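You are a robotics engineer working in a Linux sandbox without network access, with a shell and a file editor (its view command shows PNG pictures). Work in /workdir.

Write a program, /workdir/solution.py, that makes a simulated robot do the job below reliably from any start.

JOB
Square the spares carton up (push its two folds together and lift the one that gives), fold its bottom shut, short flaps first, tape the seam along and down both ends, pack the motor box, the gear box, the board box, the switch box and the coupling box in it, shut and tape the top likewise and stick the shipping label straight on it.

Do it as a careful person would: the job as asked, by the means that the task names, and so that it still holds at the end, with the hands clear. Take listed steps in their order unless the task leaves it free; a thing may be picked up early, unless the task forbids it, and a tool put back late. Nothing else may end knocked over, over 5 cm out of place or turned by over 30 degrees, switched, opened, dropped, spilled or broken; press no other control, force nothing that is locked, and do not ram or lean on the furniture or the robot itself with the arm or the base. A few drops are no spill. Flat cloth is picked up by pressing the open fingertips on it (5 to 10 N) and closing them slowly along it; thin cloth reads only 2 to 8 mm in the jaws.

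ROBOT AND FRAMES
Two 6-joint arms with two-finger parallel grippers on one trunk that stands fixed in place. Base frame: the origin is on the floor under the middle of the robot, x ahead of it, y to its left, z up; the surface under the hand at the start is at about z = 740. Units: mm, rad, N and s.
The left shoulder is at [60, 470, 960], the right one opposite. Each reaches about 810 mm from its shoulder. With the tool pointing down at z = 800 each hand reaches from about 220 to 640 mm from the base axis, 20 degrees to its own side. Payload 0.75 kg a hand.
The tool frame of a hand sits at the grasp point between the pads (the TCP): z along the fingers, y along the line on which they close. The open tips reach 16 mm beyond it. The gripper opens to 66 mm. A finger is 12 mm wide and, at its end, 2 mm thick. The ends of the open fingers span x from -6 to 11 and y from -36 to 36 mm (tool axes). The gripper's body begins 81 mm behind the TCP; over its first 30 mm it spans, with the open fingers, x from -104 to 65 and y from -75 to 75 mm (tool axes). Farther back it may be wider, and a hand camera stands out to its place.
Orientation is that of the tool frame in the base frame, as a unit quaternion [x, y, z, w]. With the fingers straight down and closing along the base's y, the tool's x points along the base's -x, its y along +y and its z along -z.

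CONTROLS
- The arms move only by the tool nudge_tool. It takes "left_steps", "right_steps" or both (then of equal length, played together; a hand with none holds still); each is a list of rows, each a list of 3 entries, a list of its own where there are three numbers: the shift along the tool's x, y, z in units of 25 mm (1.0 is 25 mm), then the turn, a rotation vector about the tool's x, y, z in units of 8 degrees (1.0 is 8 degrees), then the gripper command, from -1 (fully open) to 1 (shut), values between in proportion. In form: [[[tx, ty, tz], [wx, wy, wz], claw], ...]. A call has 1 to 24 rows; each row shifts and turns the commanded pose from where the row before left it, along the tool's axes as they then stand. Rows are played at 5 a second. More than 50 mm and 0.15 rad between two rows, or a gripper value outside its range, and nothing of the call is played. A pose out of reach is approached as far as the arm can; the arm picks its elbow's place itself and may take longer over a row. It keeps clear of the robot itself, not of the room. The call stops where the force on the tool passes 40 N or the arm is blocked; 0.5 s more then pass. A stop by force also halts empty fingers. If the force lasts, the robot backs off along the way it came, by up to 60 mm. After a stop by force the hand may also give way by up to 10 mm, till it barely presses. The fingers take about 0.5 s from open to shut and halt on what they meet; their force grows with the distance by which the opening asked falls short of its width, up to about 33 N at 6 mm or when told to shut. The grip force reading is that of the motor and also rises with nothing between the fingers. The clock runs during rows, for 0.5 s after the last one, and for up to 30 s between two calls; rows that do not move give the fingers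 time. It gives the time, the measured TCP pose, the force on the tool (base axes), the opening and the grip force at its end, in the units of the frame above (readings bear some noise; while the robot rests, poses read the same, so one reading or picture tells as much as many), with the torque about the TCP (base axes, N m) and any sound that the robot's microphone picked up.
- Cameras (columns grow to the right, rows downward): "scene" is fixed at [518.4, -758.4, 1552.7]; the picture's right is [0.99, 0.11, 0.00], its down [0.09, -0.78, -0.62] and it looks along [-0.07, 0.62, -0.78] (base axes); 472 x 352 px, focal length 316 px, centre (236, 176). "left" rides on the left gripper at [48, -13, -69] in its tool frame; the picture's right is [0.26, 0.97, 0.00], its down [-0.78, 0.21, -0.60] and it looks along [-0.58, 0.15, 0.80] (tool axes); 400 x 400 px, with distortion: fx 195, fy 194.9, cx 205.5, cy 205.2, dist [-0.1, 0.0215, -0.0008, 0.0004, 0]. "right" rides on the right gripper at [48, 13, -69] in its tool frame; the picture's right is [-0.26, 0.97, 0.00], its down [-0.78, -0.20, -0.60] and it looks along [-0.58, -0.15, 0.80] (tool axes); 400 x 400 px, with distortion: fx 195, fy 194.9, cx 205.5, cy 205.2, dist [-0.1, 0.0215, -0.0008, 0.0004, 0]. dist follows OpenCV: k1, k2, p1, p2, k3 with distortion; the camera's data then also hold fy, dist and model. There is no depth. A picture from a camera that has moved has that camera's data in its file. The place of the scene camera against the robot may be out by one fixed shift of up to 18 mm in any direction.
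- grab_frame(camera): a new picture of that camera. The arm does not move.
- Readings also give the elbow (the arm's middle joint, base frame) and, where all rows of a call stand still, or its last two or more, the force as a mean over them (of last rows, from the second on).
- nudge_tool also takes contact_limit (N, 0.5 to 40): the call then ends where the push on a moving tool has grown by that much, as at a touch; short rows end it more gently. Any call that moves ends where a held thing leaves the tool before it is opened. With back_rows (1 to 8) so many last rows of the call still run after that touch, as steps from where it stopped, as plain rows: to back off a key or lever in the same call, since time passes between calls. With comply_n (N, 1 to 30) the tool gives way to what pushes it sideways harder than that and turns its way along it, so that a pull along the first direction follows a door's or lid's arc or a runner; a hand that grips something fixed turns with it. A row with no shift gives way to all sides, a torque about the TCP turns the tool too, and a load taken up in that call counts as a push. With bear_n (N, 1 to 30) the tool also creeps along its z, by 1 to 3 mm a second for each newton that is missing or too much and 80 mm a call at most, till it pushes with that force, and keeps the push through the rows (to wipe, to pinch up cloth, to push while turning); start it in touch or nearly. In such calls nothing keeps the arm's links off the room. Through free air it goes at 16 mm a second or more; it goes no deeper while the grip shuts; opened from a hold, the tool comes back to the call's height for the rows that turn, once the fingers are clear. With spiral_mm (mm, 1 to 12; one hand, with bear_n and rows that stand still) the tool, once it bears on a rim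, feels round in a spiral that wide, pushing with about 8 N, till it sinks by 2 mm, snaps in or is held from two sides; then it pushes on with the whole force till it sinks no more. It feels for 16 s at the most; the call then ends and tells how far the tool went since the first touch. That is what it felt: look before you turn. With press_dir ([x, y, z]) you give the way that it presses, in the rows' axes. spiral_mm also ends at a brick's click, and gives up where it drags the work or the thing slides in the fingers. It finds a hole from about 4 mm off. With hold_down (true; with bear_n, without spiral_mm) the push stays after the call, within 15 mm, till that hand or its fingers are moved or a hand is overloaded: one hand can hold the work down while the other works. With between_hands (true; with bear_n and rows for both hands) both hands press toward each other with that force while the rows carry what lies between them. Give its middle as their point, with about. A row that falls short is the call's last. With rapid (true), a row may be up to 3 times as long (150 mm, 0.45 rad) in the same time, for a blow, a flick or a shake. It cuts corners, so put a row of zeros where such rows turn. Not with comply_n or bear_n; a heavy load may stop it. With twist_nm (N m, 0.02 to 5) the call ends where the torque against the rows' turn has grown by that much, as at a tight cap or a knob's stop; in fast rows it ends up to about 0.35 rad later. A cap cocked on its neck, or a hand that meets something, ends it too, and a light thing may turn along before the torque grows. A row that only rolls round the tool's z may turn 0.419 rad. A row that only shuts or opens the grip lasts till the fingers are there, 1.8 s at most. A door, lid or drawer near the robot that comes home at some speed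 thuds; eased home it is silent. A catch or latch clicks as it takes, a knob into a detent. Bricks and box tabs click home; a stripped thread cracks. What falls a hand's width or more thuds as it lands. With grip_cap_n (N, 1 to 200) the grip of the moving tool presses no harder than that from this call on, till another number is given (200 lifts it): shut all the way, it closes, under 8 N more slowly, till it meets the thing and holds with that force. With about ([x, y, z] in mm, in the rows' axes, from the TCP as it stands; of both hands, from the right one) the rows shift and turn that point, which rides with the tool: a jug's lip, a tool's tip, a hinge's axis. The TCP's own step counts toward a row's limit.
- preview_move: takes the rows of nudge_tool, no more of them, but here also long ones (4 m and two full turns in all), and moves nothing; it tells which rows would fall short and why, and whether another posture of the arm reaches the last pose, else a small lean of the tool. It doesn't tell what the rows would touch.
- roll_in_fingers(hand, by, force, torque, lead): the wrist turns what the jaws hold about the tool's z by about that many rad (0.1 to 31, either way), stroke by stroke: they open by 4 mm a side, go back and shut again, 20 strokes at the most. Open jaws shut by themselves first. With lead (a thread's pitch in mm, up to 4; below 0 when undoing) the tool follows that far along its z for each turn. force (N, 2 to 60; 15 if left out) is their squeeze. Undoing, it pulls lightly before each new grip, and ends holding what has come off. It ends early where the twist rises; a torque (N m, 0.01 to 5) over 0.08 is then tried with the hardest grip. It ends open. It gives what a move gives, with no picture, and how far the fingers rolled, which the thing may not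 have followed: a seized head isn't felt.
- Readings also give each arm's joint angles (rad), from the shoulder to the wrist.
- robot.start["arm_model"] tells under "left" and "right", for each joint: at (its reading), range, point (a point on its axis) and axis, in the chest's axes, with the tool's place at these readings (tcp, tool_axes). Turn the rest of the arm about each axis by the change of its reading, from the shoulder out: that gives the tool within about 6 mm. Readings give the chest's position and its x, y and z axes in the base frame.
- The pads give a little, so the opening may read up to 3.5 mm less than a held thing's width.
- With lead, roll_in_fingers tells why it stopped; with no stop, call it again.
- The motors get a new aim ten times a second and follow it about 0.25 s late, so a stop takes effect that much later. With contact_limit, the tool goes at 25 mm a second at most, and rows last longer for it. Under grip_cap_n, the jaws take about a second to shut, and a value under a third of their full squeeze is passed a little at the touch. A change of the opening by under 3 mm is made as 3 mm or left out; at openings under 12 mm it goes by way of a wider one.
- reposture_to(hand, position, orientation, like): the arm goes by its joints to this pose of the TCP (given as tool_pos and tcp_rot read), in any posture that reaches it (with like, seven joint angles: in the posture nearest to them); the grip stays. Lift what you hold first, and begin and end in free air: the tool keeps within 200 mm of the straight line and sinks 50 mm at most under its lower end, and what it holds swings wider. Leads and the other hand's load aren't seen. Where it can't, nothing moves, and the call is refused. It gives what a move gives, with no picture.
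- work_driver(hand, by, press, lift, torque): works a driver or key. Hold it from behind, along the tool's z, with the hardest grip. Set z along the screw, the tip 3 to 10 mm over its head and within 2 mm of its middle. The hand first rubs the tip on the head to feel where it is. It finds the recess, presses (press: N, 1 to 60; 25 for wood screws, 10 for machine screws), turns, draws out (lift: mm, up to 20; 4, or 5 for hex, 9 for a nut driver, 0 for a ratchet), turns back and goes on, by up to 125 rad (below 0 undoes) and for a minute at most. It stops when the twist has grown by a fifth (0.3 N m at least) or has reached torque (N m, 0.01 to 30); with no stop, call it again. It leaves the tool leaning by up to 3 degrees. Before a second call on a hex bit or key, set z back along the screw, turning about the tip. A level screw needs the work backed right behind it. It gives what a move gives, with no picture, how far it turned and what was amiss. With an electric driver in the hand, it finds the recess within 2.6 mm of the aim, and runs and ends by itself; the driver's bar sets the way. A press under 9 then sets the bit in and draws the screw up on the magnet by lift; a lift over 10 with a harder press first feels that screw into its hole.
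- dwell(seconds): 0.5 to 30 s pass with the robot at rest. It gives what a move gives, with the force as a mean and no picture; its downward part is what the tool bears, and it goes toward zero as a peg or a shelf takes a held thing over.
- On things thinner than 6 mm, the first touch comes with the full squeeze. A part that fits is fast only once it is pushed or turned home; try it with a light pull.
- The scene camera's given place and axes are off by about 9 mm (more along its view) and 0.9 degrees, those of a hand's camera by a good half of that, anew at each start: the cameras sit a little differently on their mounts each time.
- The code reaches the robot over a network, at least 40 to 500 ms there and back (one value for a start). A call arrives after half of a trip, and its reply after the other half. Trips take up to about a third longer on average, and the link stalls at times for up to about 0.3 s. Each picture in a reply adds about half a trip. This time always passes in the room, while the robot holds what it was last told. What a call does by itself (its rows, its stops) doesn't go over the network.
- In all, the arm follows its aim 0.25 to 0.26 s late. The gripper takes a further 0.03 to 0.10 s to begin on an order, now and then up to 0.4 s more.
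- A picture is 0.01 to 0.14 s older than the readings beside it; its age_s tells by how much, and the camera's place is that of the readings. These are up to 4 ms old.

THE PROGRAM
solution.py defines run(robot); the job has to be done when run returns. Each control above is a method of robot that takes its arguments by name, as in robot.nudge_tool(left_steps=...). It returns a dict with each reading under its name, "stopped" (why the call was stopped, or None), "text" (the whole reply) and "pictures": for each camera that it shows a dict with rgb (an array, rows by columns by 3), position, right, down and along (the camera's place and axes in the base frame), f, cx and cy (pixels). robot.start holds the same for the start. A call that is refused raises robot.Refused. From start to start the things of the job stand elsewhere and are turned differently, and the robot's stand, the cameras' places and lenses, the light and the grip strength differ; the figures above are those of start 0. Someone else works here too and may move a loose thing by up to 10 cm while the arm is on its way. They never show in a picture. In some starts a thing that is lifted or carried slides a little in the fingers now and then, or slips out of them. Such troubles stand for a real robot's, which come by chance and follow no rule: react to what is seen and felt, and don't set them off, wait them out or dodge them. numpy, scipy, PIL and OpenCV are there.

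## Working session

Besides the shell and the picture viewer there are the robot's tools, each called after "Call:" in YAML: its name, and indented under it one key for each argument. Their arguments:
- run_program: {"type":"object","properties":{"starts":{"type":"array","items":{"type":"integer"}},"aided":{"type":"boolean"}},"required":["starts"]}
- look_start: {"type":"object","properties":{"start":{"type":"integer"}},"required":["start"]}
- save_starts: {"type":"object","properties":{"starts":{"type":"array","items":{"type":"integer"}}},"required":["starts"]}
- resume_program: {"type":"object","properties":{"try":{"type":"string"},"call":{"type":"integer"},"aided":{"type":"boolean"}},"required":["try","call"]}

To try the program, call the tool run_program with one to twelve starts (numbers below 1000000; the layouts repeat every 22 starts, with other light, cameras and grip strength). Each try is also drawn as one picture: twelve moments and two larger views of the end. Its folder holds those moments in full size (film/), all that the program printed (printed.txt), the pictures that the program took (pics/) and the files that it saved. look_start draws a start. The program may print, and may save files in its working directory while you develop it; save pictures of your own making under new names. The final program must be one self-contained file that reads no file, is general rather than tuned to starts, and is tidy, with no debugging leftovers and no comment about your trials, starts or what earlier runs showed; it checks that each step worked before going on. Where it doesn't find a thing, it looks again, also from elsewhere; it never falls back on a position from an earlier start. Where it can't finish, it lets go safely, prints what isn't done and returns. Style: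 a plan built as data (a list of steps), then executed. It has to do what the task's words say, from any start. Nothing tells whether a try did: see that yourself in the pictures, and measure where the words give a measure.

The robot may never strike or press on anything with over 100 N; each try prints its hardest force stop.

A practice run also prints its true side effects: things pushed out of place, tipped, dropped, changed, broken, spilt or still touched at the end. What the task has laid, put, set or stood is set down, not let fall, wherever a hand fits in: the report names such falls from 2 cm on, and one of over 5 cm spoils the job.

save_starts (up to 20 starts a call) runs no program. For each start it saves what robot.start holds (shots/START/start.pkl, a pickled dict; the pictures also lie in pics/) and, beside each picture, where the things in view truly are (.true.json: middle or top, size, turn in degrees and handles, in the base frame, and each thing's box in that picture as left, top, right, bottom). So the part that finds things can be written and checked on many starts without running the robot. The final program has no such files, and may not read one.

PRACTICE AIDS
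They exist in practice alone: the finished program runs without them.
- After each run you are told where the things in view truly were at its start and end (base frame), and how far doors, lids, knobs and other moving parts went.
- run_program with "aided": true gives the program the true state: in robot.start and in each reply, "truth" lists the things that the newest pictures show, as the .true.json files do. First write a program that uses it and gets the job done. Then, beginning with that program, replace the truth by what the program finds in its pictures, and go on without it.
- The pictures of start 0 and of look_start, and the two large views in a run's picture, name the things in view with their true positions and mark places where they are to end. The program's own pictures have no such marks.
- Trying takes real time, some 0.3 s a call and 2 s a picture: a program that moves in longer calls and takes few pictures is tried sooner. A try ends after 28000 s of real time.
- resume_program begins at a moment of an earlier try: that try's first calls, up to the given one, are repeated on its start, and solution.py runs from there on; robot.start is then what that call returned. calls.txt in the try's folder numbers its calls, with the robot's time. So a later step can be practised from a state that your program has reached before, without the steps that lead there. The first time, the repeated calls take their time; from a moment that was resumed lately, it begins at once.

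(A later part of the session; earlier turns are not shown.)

```bash
cd /workdir; cat src/f_arms.py
```

```text
# ------------------------------------------------------------------ motion

ROWS, ROW_SHIFT, ROW_TURN = 24, 49.5, 0.149
STIFFNESS = vec(76, 160, 220, 45, 42, 12)
GRAVITY = vec(0, 0, -9.81)
STRAIGHT_WRIST = 0.25
TRAVEL_ROOM = 22.0
FIRM_PUSH = 9.5
TABLE_TOP = block(vec(700, -200, TABLE - 50), np.eye(3), (1000, 2200, 100))
NOTHING = np.zeros((0, 4))
UPRIGHT, EITHER_WRIST = (False,), (False, True)


def joint_path(hand, route):
    """Postures along a route of postures, at most one row apart."""
    path = [route[0]]
    for a, b in zip(route, route[1:]):
        position, axes = forward(hand, np.linspace(a, b, 13))
        shift = np.linalg.norm(np.diff(position, axis=0), axis=1).max()
        twist = np.linalg.norm(np.diff(axes, axis=0), axis=(1, 2)).max() / np.sqrt(2)
        count = int(np.ceil(max(12 * shift / 46, 12 * twist / 0.14, np.abs(b - a).max() / 0.2)))
        path += list(np.linspace(a, b, count + 1)[1:])


class Arm:
    """One arm's aim, what it holds, and the commands that get it there despite sag and friction."""

    def __init__(self, hand, aim):
        self.hand, self.aim, self.gap = hand, aim, OPEN
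        self.sense, self.bias, self.friction = np.zeros((3, 6))
        self.command, self.command_known = forward(hand, aim), False
        self.force = np.zeros(3)
        self.hold(NOTHING)

    def hold(self, balls, mass=0.0, middle=np.zeros(3), contact=vec(0, 0, TIP)):
        """Say what the hand holds, and with which point it pushes; all in the tool frame."""
        self.held, self.mass, self.middle, self.contact = balls, mass, middle, contact

    @property
    def pose(self):
        return forward(self.hand, self.aim)

    @property
    def waypoint(self):
        return self.pose + (self.gap, self.force)

    @property
    def flipped(self):
        return self.aim[4] < 0

    def balls(self, postures, gap):
        return arm_balls(self.hand, postures, np.vstack([self.held, hand_balls(self.hand, gap)]))

    def order(self, q, offset):
        """Take q as the aim; gives the joint angles to command for it."""
        self.sense = np.clip(self.sense + (q - self.aim) / 0.004, -1, 1)
        self.aim = q
        position, axes, elbow, wrist, _ = links(self.hand, q)
        own = joint_torques(self.hand, q, [
            (0.3 * SHOULDER[self.hand] + 0.7 * elbow, 0.8 * GRAVITY, 2),
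            ((elbow + wrist) / 2, 0.75 * GRAVITY, 3), (wrist + axes[:, 2] * 75, 0.85 * GRAVITY, 6)])
        load = joint_torques(self.hand, q, [(position + axes @ self.middle, self.mass * GRAVITY, 6),
                                            (position + axes @ self.contact, -self.force, 6)])
        sag = own * vec(0, 0.0028, 0.0027, 0.017, 0.004, 0) + load / STIFFNESS
        self.friction = vec(0.0047, 0.0032 + 0.0012 * abs(own[1]), 0.008, 0.002, 0.0016, 0.005)
        command = q - offset - sag - self.bias + self.friction * self.sense
        command[2] = max(command[2], CRANK + 0.2)
        return command

    def halt(self, q, offset, force=np.zeros(3)):
        """Take up the command that a stop leaves behind: to rest in posture q, with this push."""
        self.aim, self.force = q, force
        self.sense, self.bias = np.zeros((2, 6))
        self.command, self.command_known = forward(self.hand, self.order(q, offset)), False

    def row(self, q, gap, force, offset):
        """The row of nudge_tool that leads toward a posture, an opening and a push."""
        self.force = force
        shift, axes = compose(invert(self.command), forward(self.hand, self.order(q, offset)))
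        shift, twist = (np.round(step * limit / max(limit, norm(step)), 6)
                        for step, limit in ((shift, ROW_SHIFT), (spin_of(axes), ROW_TURN)))
        self.command, self.gap = compose(self.command, (shift, spin(twist))), gap
        return [(shift / 25).tolist(), (twist / np.radians(8)).tolist(), float(1 - 2 * gap / OPEN)]


class Rig:
    """The robot in true coordinates.

    A waypoint is (position, axes, opening of the fingers), and may have a force to push with.
    """

    def __init__(self, robot):
        self.robot, self.reading = robot, robot.start
        self.calibration = Calibration(robot.start)
        self.arms = {hand: Arm(hand, joints(robot.start, hand)) for hand in HANDS}
        self.things = {'table': [TABLE_TOP], 'platform': [PLATFORM]}
        self.random = np.random.default_rng(1)
        self.heard = ''

    def posture(self, hand):
        return joints(self.reading, hand) + self.calibration.offset[hand]

    def pose(self, hand):
        return forward(hand, self.posture(hand))

    def gap(self, hand):
        return self.reading[f'{hand}_finger_gap']

    def lag(self, hand):
        """How far the point with which the tool pushes is from where it should be."""
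        arm, (position, axes) = self.arms[hand], self.pose(hand)
        return position - arm.pose[0] + (axes - arm.pose[1]) @ arm.contact

    def look(self, camera, shrink=1):
        self.reading = {**self.reading, **self.robot.grab_frame(camera=camera)}
        view = self.calibration.place(View(self.reading, camera, shrink))
        for hand, arm in self.arms.items():
            view.hide_balls(arm.balls(self.posture(hand), SHUT)[:len(arm.held)], 10)
        return view

    def call(self, control, hands, **arguments):
        """Use a control that moves.

        A stop slackens both arms, but for what springy card still presses back with.
        The idle arm takes up its work again.
        """
        try:
            self.reading = getattr(self.robot, control)(**arguments)
        except self.robot.Refused as refusal:
            for hand in hands:
                self.arms[hand].halt(self.posture(hand), self.calibration.offset[hand])
            raise Failed(f'refused: {refusal}') from refusal
        self.heard += self.reading.get('heard') or ''
        stop, text = self.reading['stopped'], self.reading['text']
        if stop:
            for hand, arm in self.arms.items():
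                state = arm.aim, arm.gap, arm.force, self.calibration.offset[hand]
                arm.halt(self.posture(hand), state[-1], arm.force * 0.2 * (hand in hands))
                if hand not in hands:
                    self.robot.nudge_tool(**{f'{hand}_steps': [arm.row(*state), arm.row(*state)]})
            raise (Slipped if 'left the tool' in stop else Failed)(stop)
        shortfalls = re.findall(r'short by ([\d.]+) mm and ([\d.]+) rad', text) or [(np.inf, 0)]
        if 'out of reach' in text and (np.array(shortfalls, float) > (8, 0.08)).any():
            raise Failed('a pose was out of reach')

    def play(self, stages, **options):
        """Run each hand through its list of (posture, opening, force), one row for each.

        Card that leaves open fingers stops a call like a lost load, and the joints' friction can
        make a firm push of an empty hand read as too hard; such calls are carried on.
        """
        first, patience = 0, 2
        while first < min(map(len, stages.values())):
            rows = {f'{hand}_steps': [self.arms[hand].row(*state, self.calibration.offset[hand])
                                      for state in stage[first:first + ROWS]]
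                    for hand, stage in stages.items()}
            try:
                self.call('nudge_tool', stages, **rows, **options)
                first += ROWS
            except Slipped as stop:
                row = re.search(r'row (\d+)', str(stop))
                first += int(row[1]) - 1 if row else 0
                if any(len(self.arms[hand].held) or stage[first][1] == SHUT
                       for hand, stage in stages.items()):
                    raise
            except Failed as stop:
                row = re.search(r'row (\d+) \((\w+) hand\): the force', str(stop))
                if not (row and patience and row[2] in stages) or len(self.arms[row[2]].held):
                    raise
                stages = {hand: stage[first + int(row[1]) - 1:] for hand, stage in stages.items()}
                if norm(stages[row[2]][0][2]) < FIRM_PUSH:
                    raise
                stages = {hand: [(*stage[0][:2], stage[0][2] * share) for share in (0.4, 0.6, 0.8)]
                          + stage for hand, stage in stages.items()}
                first, patience = 0, patience - 1

    def reposture(self, hand, q):
        arm = self.arms[hand]
        command = arm.order(q, self.calibration.offset[hand])
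        arm.command, arm.command_known = forward(hand, command), True
        self.call('reposture_to', [hand], hand=hand, position=arm.command[0].tolist(),
                  orientation=Rotation.from_matrix(arm.command[1]).as_quat().tolist(),
                  like=np.insert(command * MIRROR[hand], 2, 0).tolist())

    def together(self, paths, stride=36.0, swing=0.12, **options):
        """Straight moves through each hand's waypoints, at most stride mm and swing rad a row."""
        if not all(map(len, paths.values())):
            return
        paths = {hand: [self.arms[hand].waypoint] + list(points) for hand, points in paths.items()}
        counts = np.max([[max(step_count(a, b, stride, swing),
                              int(2.4 * norm(force_of(b) - force_of(a)) / stride))
                          for a, b in zip(points, points[1:])] for points in paths.values()], axis=0)
        stages = {hand: [] for hand in paths}
        for hand, points in paths.items():
            flipped = self.arms[hand].flipped
            if follow(hand, points, flipped, self.calibration.offset[hand])[1] < -6:
                raise Failed(f'the {hand} arm cannot follow its way')
            for a, b, count in zip(points, points[1:], counts):
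                gaps = np.linspace(a[2] if min(a[2], b[2]) >= 12 else b[2], b[2], count + 1)
                forces = np.linspace(force_of(a), force_of(b), count + 1)
                postures = [inverse(hand, pose, flipped)[0] for pose in blend(a, b, count)]
                stages[hand] += zip(postures, gaps[1:], forces[1:])
        self.play(stages, **options)

    def move(self, hand, points, stride=36.0, swing=0.12, **options):
        self.together({hand: points}, stride, swing, **options)

    def shift(self, hand, shift, stride=36.0):
        self.move(hand, [shifted(self.arms[hand].waypoint[:3], shift)], stride)

    def grip(self, hand, gap, **options):
        arm = self.arms[hand]
        self.play({hand: [(arm.aim, gap, arm.force)] * 2}, **options)

    def settle(self, hand):
        """In free air, take out the arm's error; what friction cannot account for is its bias."""
        arm = self.arms[hand]
        for _ in range(3):
            if norm(self.lag(hand)) < 1.5:
                return
            error = self.posture(hand) - arm.aim
            strain = error - arm.friction * arm.sense
            arm.bias = arm.bias + strain - np.clip(strain, -arm.friction, arm.friction)
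            arm.sense = -np.sign(error)
            self.play({hand: [(arm.aim, arm.gap, arm.force)] * 2})

    def room(self, hand, postures, gap, touched=(), without=()):
        """The arm's clearance in each posture; fingers and load may be touching some things."""
        arm, other = self.arms[hand], self.arms[OTHER[hand]]
        balls = arm.balls(postures, gap)
        room = np.full(balls.shape[:-1], 200.0)
        if 'arm' not in without:
            room = room_to_balls(balls, other.balls(other.aim, other.gap))
        tool = np.s_[..., :-len(FOREARM_BALLS) - len(UPPER_ARM_BALLS)]
        room[tool] = np.minimum(room, room_to_balls(balls, np.array([[*SHOULDER[hand], 110]])))[tool]
        for first, names in ((0, set(self.things) - set(touched)),
                             (len(arm.held) + FINGER_BALLS, set(self.things) & set(touched))):
            blocks = [part for name in names - set(without) for part in self.things[name]]
            if blocks:
                room[..., first:] = np.minimum(room[..., first:],
                                               room_to_blocks(balls[..., first:, :], blocks))
        return room.min(-1)

    def path_through(self, hand, points, flips):
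        """Postures through the waypoints with the handier of the wrist's two ways, and the slack."""
        aim, offset = self.arms[hand].aim, self.calibration.offset[hand]
        return max((follow(hand, points, flipped, offset) for flipped in flips),
                   key=lambda way: min(way[1], 20) - np.abs(way[0][0] - aim).sum() / 2)

    def ease(self, hand, points, touched=(), without=('arm',), flips=EITHER_WRIST):
        """The margin, in mm, by which an arm can follow waypoints clear of everything."""
        path, slack = self.path_through(hand, points, flips)
        if slack < 0:
            return slack
        gap = max(point[2] for point in points)
        return min(slack, self.room(hand, path, gap, touched, without).min())

    def route(self, hand, goal, gap):
        """Postures of a free way: the straight one, ever higher ones, then ones that swerve."""
        ends = np.array([self.arms[hand].aim, goal])
        room_at_ends = self.room(hand, ends, gap)
        lift, inset = vec(0, -1, 0, 0, 0, 0), vec(1, 1, 3, 1, 1, 1) / 10
        lifts = sorted(itertools.product((0, 0.12, 0.25, 0.45), repeat=2), key=sum)
        least, best_vias, best_path = np.inf, None, None
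        for attempt in range(400):
            if attempt < len(lifts):
                vias = np.linspace(*(ends + np.outer(lifts[attempt], lift)), 3)
            else:
                swerve = self.random.normal(size=(3, 6)) * vec(3, 2, 3, 5, 4, 5) * [[1], [3], [1]]
                vias = np.clip(best_vias + swerve * self.random.uniform(0.05, 0.5) / 10,
                               LOWEST + inset, HIGHEST - inset)
            path = joint_path(hand, [ends[0], *vias, goal])
            away = np.abs(path[:, None] - ends).max(2)
            need = np.minimum(TRAVEL_ROOM, (room_at_ends - 2 + 40 * away).min(1))
            lack = (need - self.room(hand, path, gap)).max() + 100 * (path < LOWEST).any()
            if lack <= 0:
                return path
            if lack + len(path) / 10 < least:
                least, best_vias, best_path = lack + len(path) / 10, vias, path
        if least - len(best_path) / 10 > TRAVEL_ROOM / 2:
            raise Failed(f'no free way for the {hand} arm')
        return best_path

    def travel(self, hand, goal, gap):
        """Go to a posture by a free way; rows cannot straighten the wrist, so repostures do that."""
        arm = self.arms[hand]
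        path, stage = self.route(hand, goal, gap), []
        arm.bias, arm.force = np.zeros(6), np.zeros(3)
        if not arm.command_known:
            self.reposture(hand, arm.aim)
        bent = np.abs(path[:, 4]) > STRAIGHT_WRIST
        bent[[0, -1]] = True
        for i in np.flatnonzero(bent)[1:]:
            if arm.command_known and bent[i - 1] and path[i - 1, 4] * path[i, 4] > 0:
                stage.append((path[i], gap, arm.force))
                continue
            self.play({hand: stage})
            stage = []
            try:
                self.reposture(hand, path[i])
            except Failed as trouble:
                if i == len(path) - 1 or not str(trouble).startswith('refused'):
                    raise
        self.play({hand: stage + [(goal, gap, arm.force)]})

    def enter(self, hand, points, flips=EITHER_WRIST):
        """Go to the first of the waypoints, in a posture from which the others can be followed."""
        path, slack = self.path_through(hand, points, flips)
        if slack < -5:
            raise Failed(f'out of the {hand} arm\'s reach')
        self.travel(hand, path[0], points[0][2])
```

```bash
cd /workdir; cat src/g_bench.py; cat src/o_label.py; ls tries 2>/dev/null | tail -3; ls | head -50
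```

```text
# --------------------------------------------------------------- the bench

UNSEEN = [block(vec(600, -200, TABLE + 40), np.eye(3), (800, 2200, 80)),
          block(vec(880, -400, TABLE + 140), np.eye(3), (400, 900, 280))]


def looking(hand, eye, target, roll=0.0):
    """Waypoint with the hand's camera at eye and the target seen clear of the fingers."""
    axes = axes_zx(target - eye, SHOULDER[hand] - eye - UP * 300) @ turn(2, roll)
    axes = axes @ turn(1, 0.44) @ turn(0, -CAMERA[hand][1] / 83)
    return eye - axes @ CAMERA[hand], axes, OPEN


def shade(balls, eye, points):
    """The share of the points that the balls hide from an eye."""
    rays, offsets = points - eye, balls[:, :3] - eye
    along = offsets @ (rays / np.linalg.norm(rays, axis=1, keepdims=True)).T
    return ((offsets ** 2).sum(1)[:, None] - along ** 2 < (balls[:, 3:] + 12) ** 2).any(0).mean()


def nearer_hand(point):
    return min(HANDS, key=lambda hand: norm(point[:2] - SHOULDER[hand][:2]))


class Bench(Rig):
    """The robot together with what it has seen of the things on the table."""

    def __init__(self, robot):
        super().__init__(robot)
        self.things['unseen'] = UNSEEN
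        self.carton = self.gun = self.gun_home = self.gun_grip = self.label = self.site = None
        self.depth = self.clear = None
        self.stacks, self.gun_aside, self.gauges = [0.0, 0.0], 0.0, vec(22, 18, 26)

    def put_carton(self, carton):
        self.carton, self.things['carton'] = carton, list(carton.blocks())

    def put_gun(self, place):
        self.gun, self.things['gun'] = place, gun_blocks(gun_lying(*place))

    def put_label(self, place):
        self.label, self.things['feeder'] = place, [feeder_block(*place), label_block(*place)]

    def loose(self, without=()):
        """The blocks of what stands on the table."""
        return [part for name, blocks in self.things.items() for part in blocks
                if name not in ('table', 'platform', 'unseen', *without)]

    def ground(self):
        """The names of what is so flat that fingertips may come down on it."""
        return ['table', 'carton'] if self.carton.opening < 9 else ['table']

    def rest(self, hand):
        """Move an arm aside, to where it hides little of the carton from the scene camera."""
        arm, side = self.arms[hand], np.sign(SHOULDER[hand][1])
        points = (corners(self.things['carton']).reshape(-1, 3) if self.carton
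                  else np.insert(GRID[30:90:10, 120:240:10].reshape(-1, 2), 2, TABLE, axis=1))
        postures = [vec(side * waist, -0.45, 1.9, 0, 1.2, 0) for waist in (-0.1, 0.25, 0.6, 0.95)]
        eye = self.calibration.scene[0]
        goal = min(postures, key=lambda q: shade(arm.balls(q, OPEN), eye, points) + side * q[0] / 30)
        if np.abs(goal - arm.aim).max() > 0.15:
            self.travel(hand, goal, OPEN)

    def make_way(self, hand, points):
        """Send the other arm aside if it is near where this one is to go."""
        path = self.path_through(hand, points, EITHER_WRIST)[0]
        if self.room(hand, path, OPEN, without=self.things).min() < 70:
            self.rest(OTHER[hand])

    def peek(self, target, height=300.0, hand=None, toward=None, least_back=80):
        """A hand camera's view of a point from above."""
        hand = hand or nearer_hand(target)
        toward = unit((SHOULDER[hand] - target) * (1, 1, 0)) if toward is None else toward
        for back, higher in itertools.product(range(least_back, 600, 60), (0, 60)):
            point = looking(hand, target + UP * (height + higher) + toward * back, target)
            if self.ease(hand, [point], flips=UPRIGHT) > 15:
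                self.make_way(hand, [point])
                self.enter(hand, [point], UPRIGHT)
                return self.look(hand)
        raise Failed('no place to look from')

    def sight_of(self, view, name, colour):
        """The evidence for a thing in a view, with all other known things hidden."""
        others = self.loose([name])
        if others:
            view.hide_pieces(list(corners(others)), 2)
        return Sight.of(view, colour)

    def see_carton(self, make, guess, spread, free_hands=HANDS, views=()):
        """Find the carton as make(values); where the view is poor, look again and from elsewhere."""
        guess, spread = vec(*guess), vec(*spread)
        centre, views = make(guess).centre, list(views)
        for attempt, widening in enumerate((1, 2, 3, 6)):
            if attempt == 1:
                for hand in free_hands:
                    self.rest(hand)
                views += [self.look(hand, 2) for hand in HANDS if hand not in free_hands
                          and not len(self.arms[hand].held)
                          and norm(self.pose(hand)[0] - centre) < 330]
            if attempt == 2:
                views += [self.peek(centre, 260, hand) for hand in free_hands[-1:]]
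            sights = [self.sight_of(view, 'carton', 'brown')
                      for view in views + [self.look('scene')]]
            wider = spread * np.where(np.arange(len(spread)) < 3, widening, 1)
            match = locate(lambda v: corners(make(v).blocks()), guess, wider, sights)
            doubt = np.diag(np.linalg.inv(match.information + np.diag(wider ** -2))) ** 0.5
            last_word = attempt >= 1 + bool(free_hands)
            if match.good(0.7 - 0.05 * min(attempt, 2), 45) and doubt[:3].max() < 1.2 + 3 * last_word:
                self.put_carton(make(match.values))
                return match.values
        raise Failed('the carton does not show where or as it should be')

    def see_box(self, name, views, reach, sizes):
        """Look for a box in the views, within reach of where it was; True if it is found."""
        allowed = (self.depth > 0) & ~cells_near(self.loose([name]), 3)
        if self.gun is not None:
            allowed &= ~cells_near(gun_blocks(gun_lying(*self.gun)), 30)
        if name in self.things:
            allowed &= cells_near(self.things[name], reach)
        others = [part for other in {'feeder', *BOXES} - {name} for part in self.things.get(other, [])]
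        if others:
            views = [view.without(others) for view in views]
        found = find_box(name, views, allowed, sizes)
        if found is not None:
            self.things[name] = [found]
        return found is not None


# --------------------------------------------------------- steps: the label

PINCHED = 15.0
HANGING_LABEL = np.array([[0, 0, TIP, 95.0]])
LABEL_SPOTS = [(along, aside, turned) for along in (0, 20, -20, 40, -40) for aside in (43, -43)
               for turned in (180, 0)]
FIRST_DABS = [(48, 0), (32, 0), (16, 0), (2, 0)]
ALL_DABS = [(along * sense, aside) for aside, sense in ((0, -1), (26, 1), (-26, -1))
            for along in np.linspace(-49, 49, 8)]


@dataclass
class Pinch:
    """How the label's end is held: hand and wrist, which way up, how far from the side and above."""
    hand: str
    flips: tuple
    roll: int
    lean: float
    pitch: float

    def way(self, place, height, stations):
        """Waypoints by a label's end; a station is ahead, above, the label's pitch and the gap."""
        side, way = heading(place[2] + 90), []
        for ahead, above, pitch, gap in stations:
            onward = heading(place[2], pitch)
            axes = axes_zy(onward * cos(self.lean) + side * sin(self.lean),
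                           cross(onward, side) * self.roll)
            point = vec(*place[:2], height + above)
            point += heading(place[2]) * (ahead + PINCHED - LABEL_SIZE[0] / 2)
            way.append((point - axes[:, 2] * TIP, axes, gap))
        return way

    def peeling(self, label):
        steep = max(self.pitch, 38)
        grip, *lift = self.way(label, TABLE + FEEDER_SIZE[2], [
            (0, 2, self.pitch, 34), (0, 12, self.pitch, SHUT), (10, 45, steep, SHUT),
            (15, 85, steep, SHUT), (15, 125, 30, SHUT)])
        return [shifted(drawn_back(grip, 45, 34), UP * 30), drawn_back(grip, 25, 34), grip] + lift

    def laying(self, carton, place):
        return self.way(place, carton.at(0, 0, 0)[2], [
            (0, 100, 22, SHUT), (0, 50, 22, SHUT), (0, 30, 28, SHUT), (-2, 12, 36, SHUT),
            (-2, 13, 36, 16), (-35, 15, 36, 16), (-55, 45, 36, 16)])


def label_place(carton, spot):
    return vec(*carton.at(*spot[:2], 0)[:2], carton.yaw + spot[2])


def dabbing_ways(carton, hand, place, dabs):
    """Ways for a fingertip to press on points of the label, one after the other."""
    centre = vec(*place[:2], carton.at(0, 0, 0)[2])
    for more, dip in itertools.product((0, 35, -35), (55, 36)):
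        toward = bearing(centre - SHOULDER[hand]) + more
        axes, way = axes_zy(heading(toward, dip), heading(toward + 90)), []
        for dab in dabs:
            point = touching(centre + yawed(place[2]) @ vec(*dab, 0), UP, axes, SHUT)
            way += [shifted(point, UP * 9)] + [pushing(point, -UP * 9)] * 2 + [shifted(point, UP * 9)]
        yield [shifted(way[0], UP * 40)] + way + [shifted(way[-1], UP * 40)]


def label_pinches(bench):
    """The pinches that can peel the label off, with the carton out of the way; plain ones first."""
    pinches = [Pinch(hand, (flipped,), roll, lean, pitch)
               for pitch, lean, hand, roll, flipped in itertools.product(
                   (25, 40, 55), (0, 20, -20, 40, -40, 55, -55), HANDS, (-1, 1), EITHER_WRIST)]
    return [pinch for pinch in pinches if bench.ease(
        pinch.hand, pinch.peeling(bench.label), ['feeder'], ('arm', 'carton'), pinch.flips) > 5]


def plan_label(bench, pinches, margin):
    """A pinch, a place on the shut carton and the other hand's way, with that margin; or None."""
    carton = bench.carton
    pinches = {(pinch.hand, pinch.flips, pinch.roll, pinch.lean): pinch for pinch in pinches[::-1]
               if bench.ease(pinch.hand, pinch.peeling(bench.label), ['feeder'],
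                             flips=pinch.flips) > margin}
    for spot, pinch in itertools.product(LABEL_SPOTS, sorted(
            pinches.values(), key=lambda pinch: 2 * pinch.pitch + abs(pinch.lean))):
        place, other = label_place(carton, spot), OTHER[pinch.hand]
        way = pinch.laying(carton, place)
        if bench.ease(pinch.hand, way, ['carton'], flips=pinch.flips) > margin:
            holder = bench.path_through(pinch.hand, way[3:], pinch.flips)[0][0]
            balls = bench.arms[pinch.hand].balls(holder, 16)
            for dabs in dabbing_ways(carton, other, place, FIRST_DABS):
                bounds = dabs[:3:2] + dabs[-3::2]
                if bench.ease(other, bounds, ['carton'], flips=UPRIGHT) > margin:
                    path = bench.path_through(other, bounds, UPRIGHT)[0]
                    if room_to_balls(bench.arms[other].balls(path, SHUT), balls).min() > 18:
                        return pinch, place, dabs
    return None


def see_fed_label(bench):
    views, feeder = [], bench.things['feeder']
    for height in (240, 330):
        views += [bench.peek(feeder[1][0], height), bench.look('scene')]
        label = find_label(views, cells_near(feeder, 120))
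        if label is not None:
            bench.put_label(label)
            return
    raise Failed('there is no label on the feeder')


def see_laid_label(bench):
    views, floor = [], bench.carton.at(0, 0, 0)[2]
    for height in (220, 300):
        views += [bench.peek(bench.carton.at(0, 0, 0), height), bench.look('scene')]
        match = locate(lambda v: [corners(box_block(LABEL_SIZE + (0.4,), *v, floor))], bench.label,
                       (15, 15, 8), [Sight.of(view, 'white') for view in views])
        if match.good(0.6, 30):
            bench.label = match.values
            return
    raise Failed('the label does not show on the carton')


def peel_label(bench, pinch):
    hand, way = pinch.hand, pinch.peeling(bench.label)
    bench.rest(OTHER[hand])
    bench.enter(hand, way, pinch.flips)
    bench.settle(hand)
    bench.move(hand, way[1:3], 8)
    bench.settle(hand)
    bench.grip(hand, SHUT)
    bench.move(hand, way[3:], 7, 0.06)
    bench.arms[hand].hold(HANGING_LABEL)


def lay_label(bench):
    """One hand lays the label on a long flap; the other holds it down while the first lets go."""
    see_standing(bench)
    see_fed_label(bench)
    pinches = label_pinches(bench)
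    plan = (plan_label(bench, pinches, 14) or plan_label(bench, pinches, 3)
            or plan_label(bench, [replace(pinch, flips=EITHER_WRIST) for pinch in pinches], 0))
    if not plan:
        raise Failed('no hand can take the label to the carton')
    pinch, place, dabs = plan
    hand, other, way = pinch.hand, OTHER[pinch.hand], pinch.laying(bench.carton, place)
    peel_label(bench, pinch)
    bench.enter(hand, way, pinch.flips)
    bench.settle(hand)
    bench.arms[hand].hold(NOTHING)
    bench.move(hand, way[1:4], 7, 0.06)
    bench.enter(other, dabs, UPRIGHT)
    bench.move(other, dabs[1:-2], 7)
    bench.move(hand, way[4:5] * 2 + way[5:], 5)
    bench.move(other, dabs[-2:], 10)
    bench.label = place
    for hand in HANDS:
        bench.rest(hand)
    see_standing(bench)
    see_laid_label(bench)


def press_label(bench):
    choices = [(hand, way) for hand in HANDS[::-1]
               for way in dabbing_ways(bench.carton, hand, bench.label, ALL_DABS)]
    hand, way = max(choices, key=lambda choice: min(
        25, bench.ease(*choice, ['carton'], flips=UPRIGHT)))
    bench.make_way(hand, way)
    bench.enter(hand, way, UPRIGHT)
    bench.move(hand, way[1:], 9)
    see_laid_label(bench)
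    for hand in HANDS:
        bench.rest(hand)
    see_standing(bench)
    askew = abs((bench.label[2] - bench.carton.yaw + 90) % 180 - 90)
    if askew > 5:
        raise Failed(f'the label is {askew:.0f} degrees askew')
__pycache__
dev
keep
pics
runs
shots
solution.py
src
start0
tools
v
```

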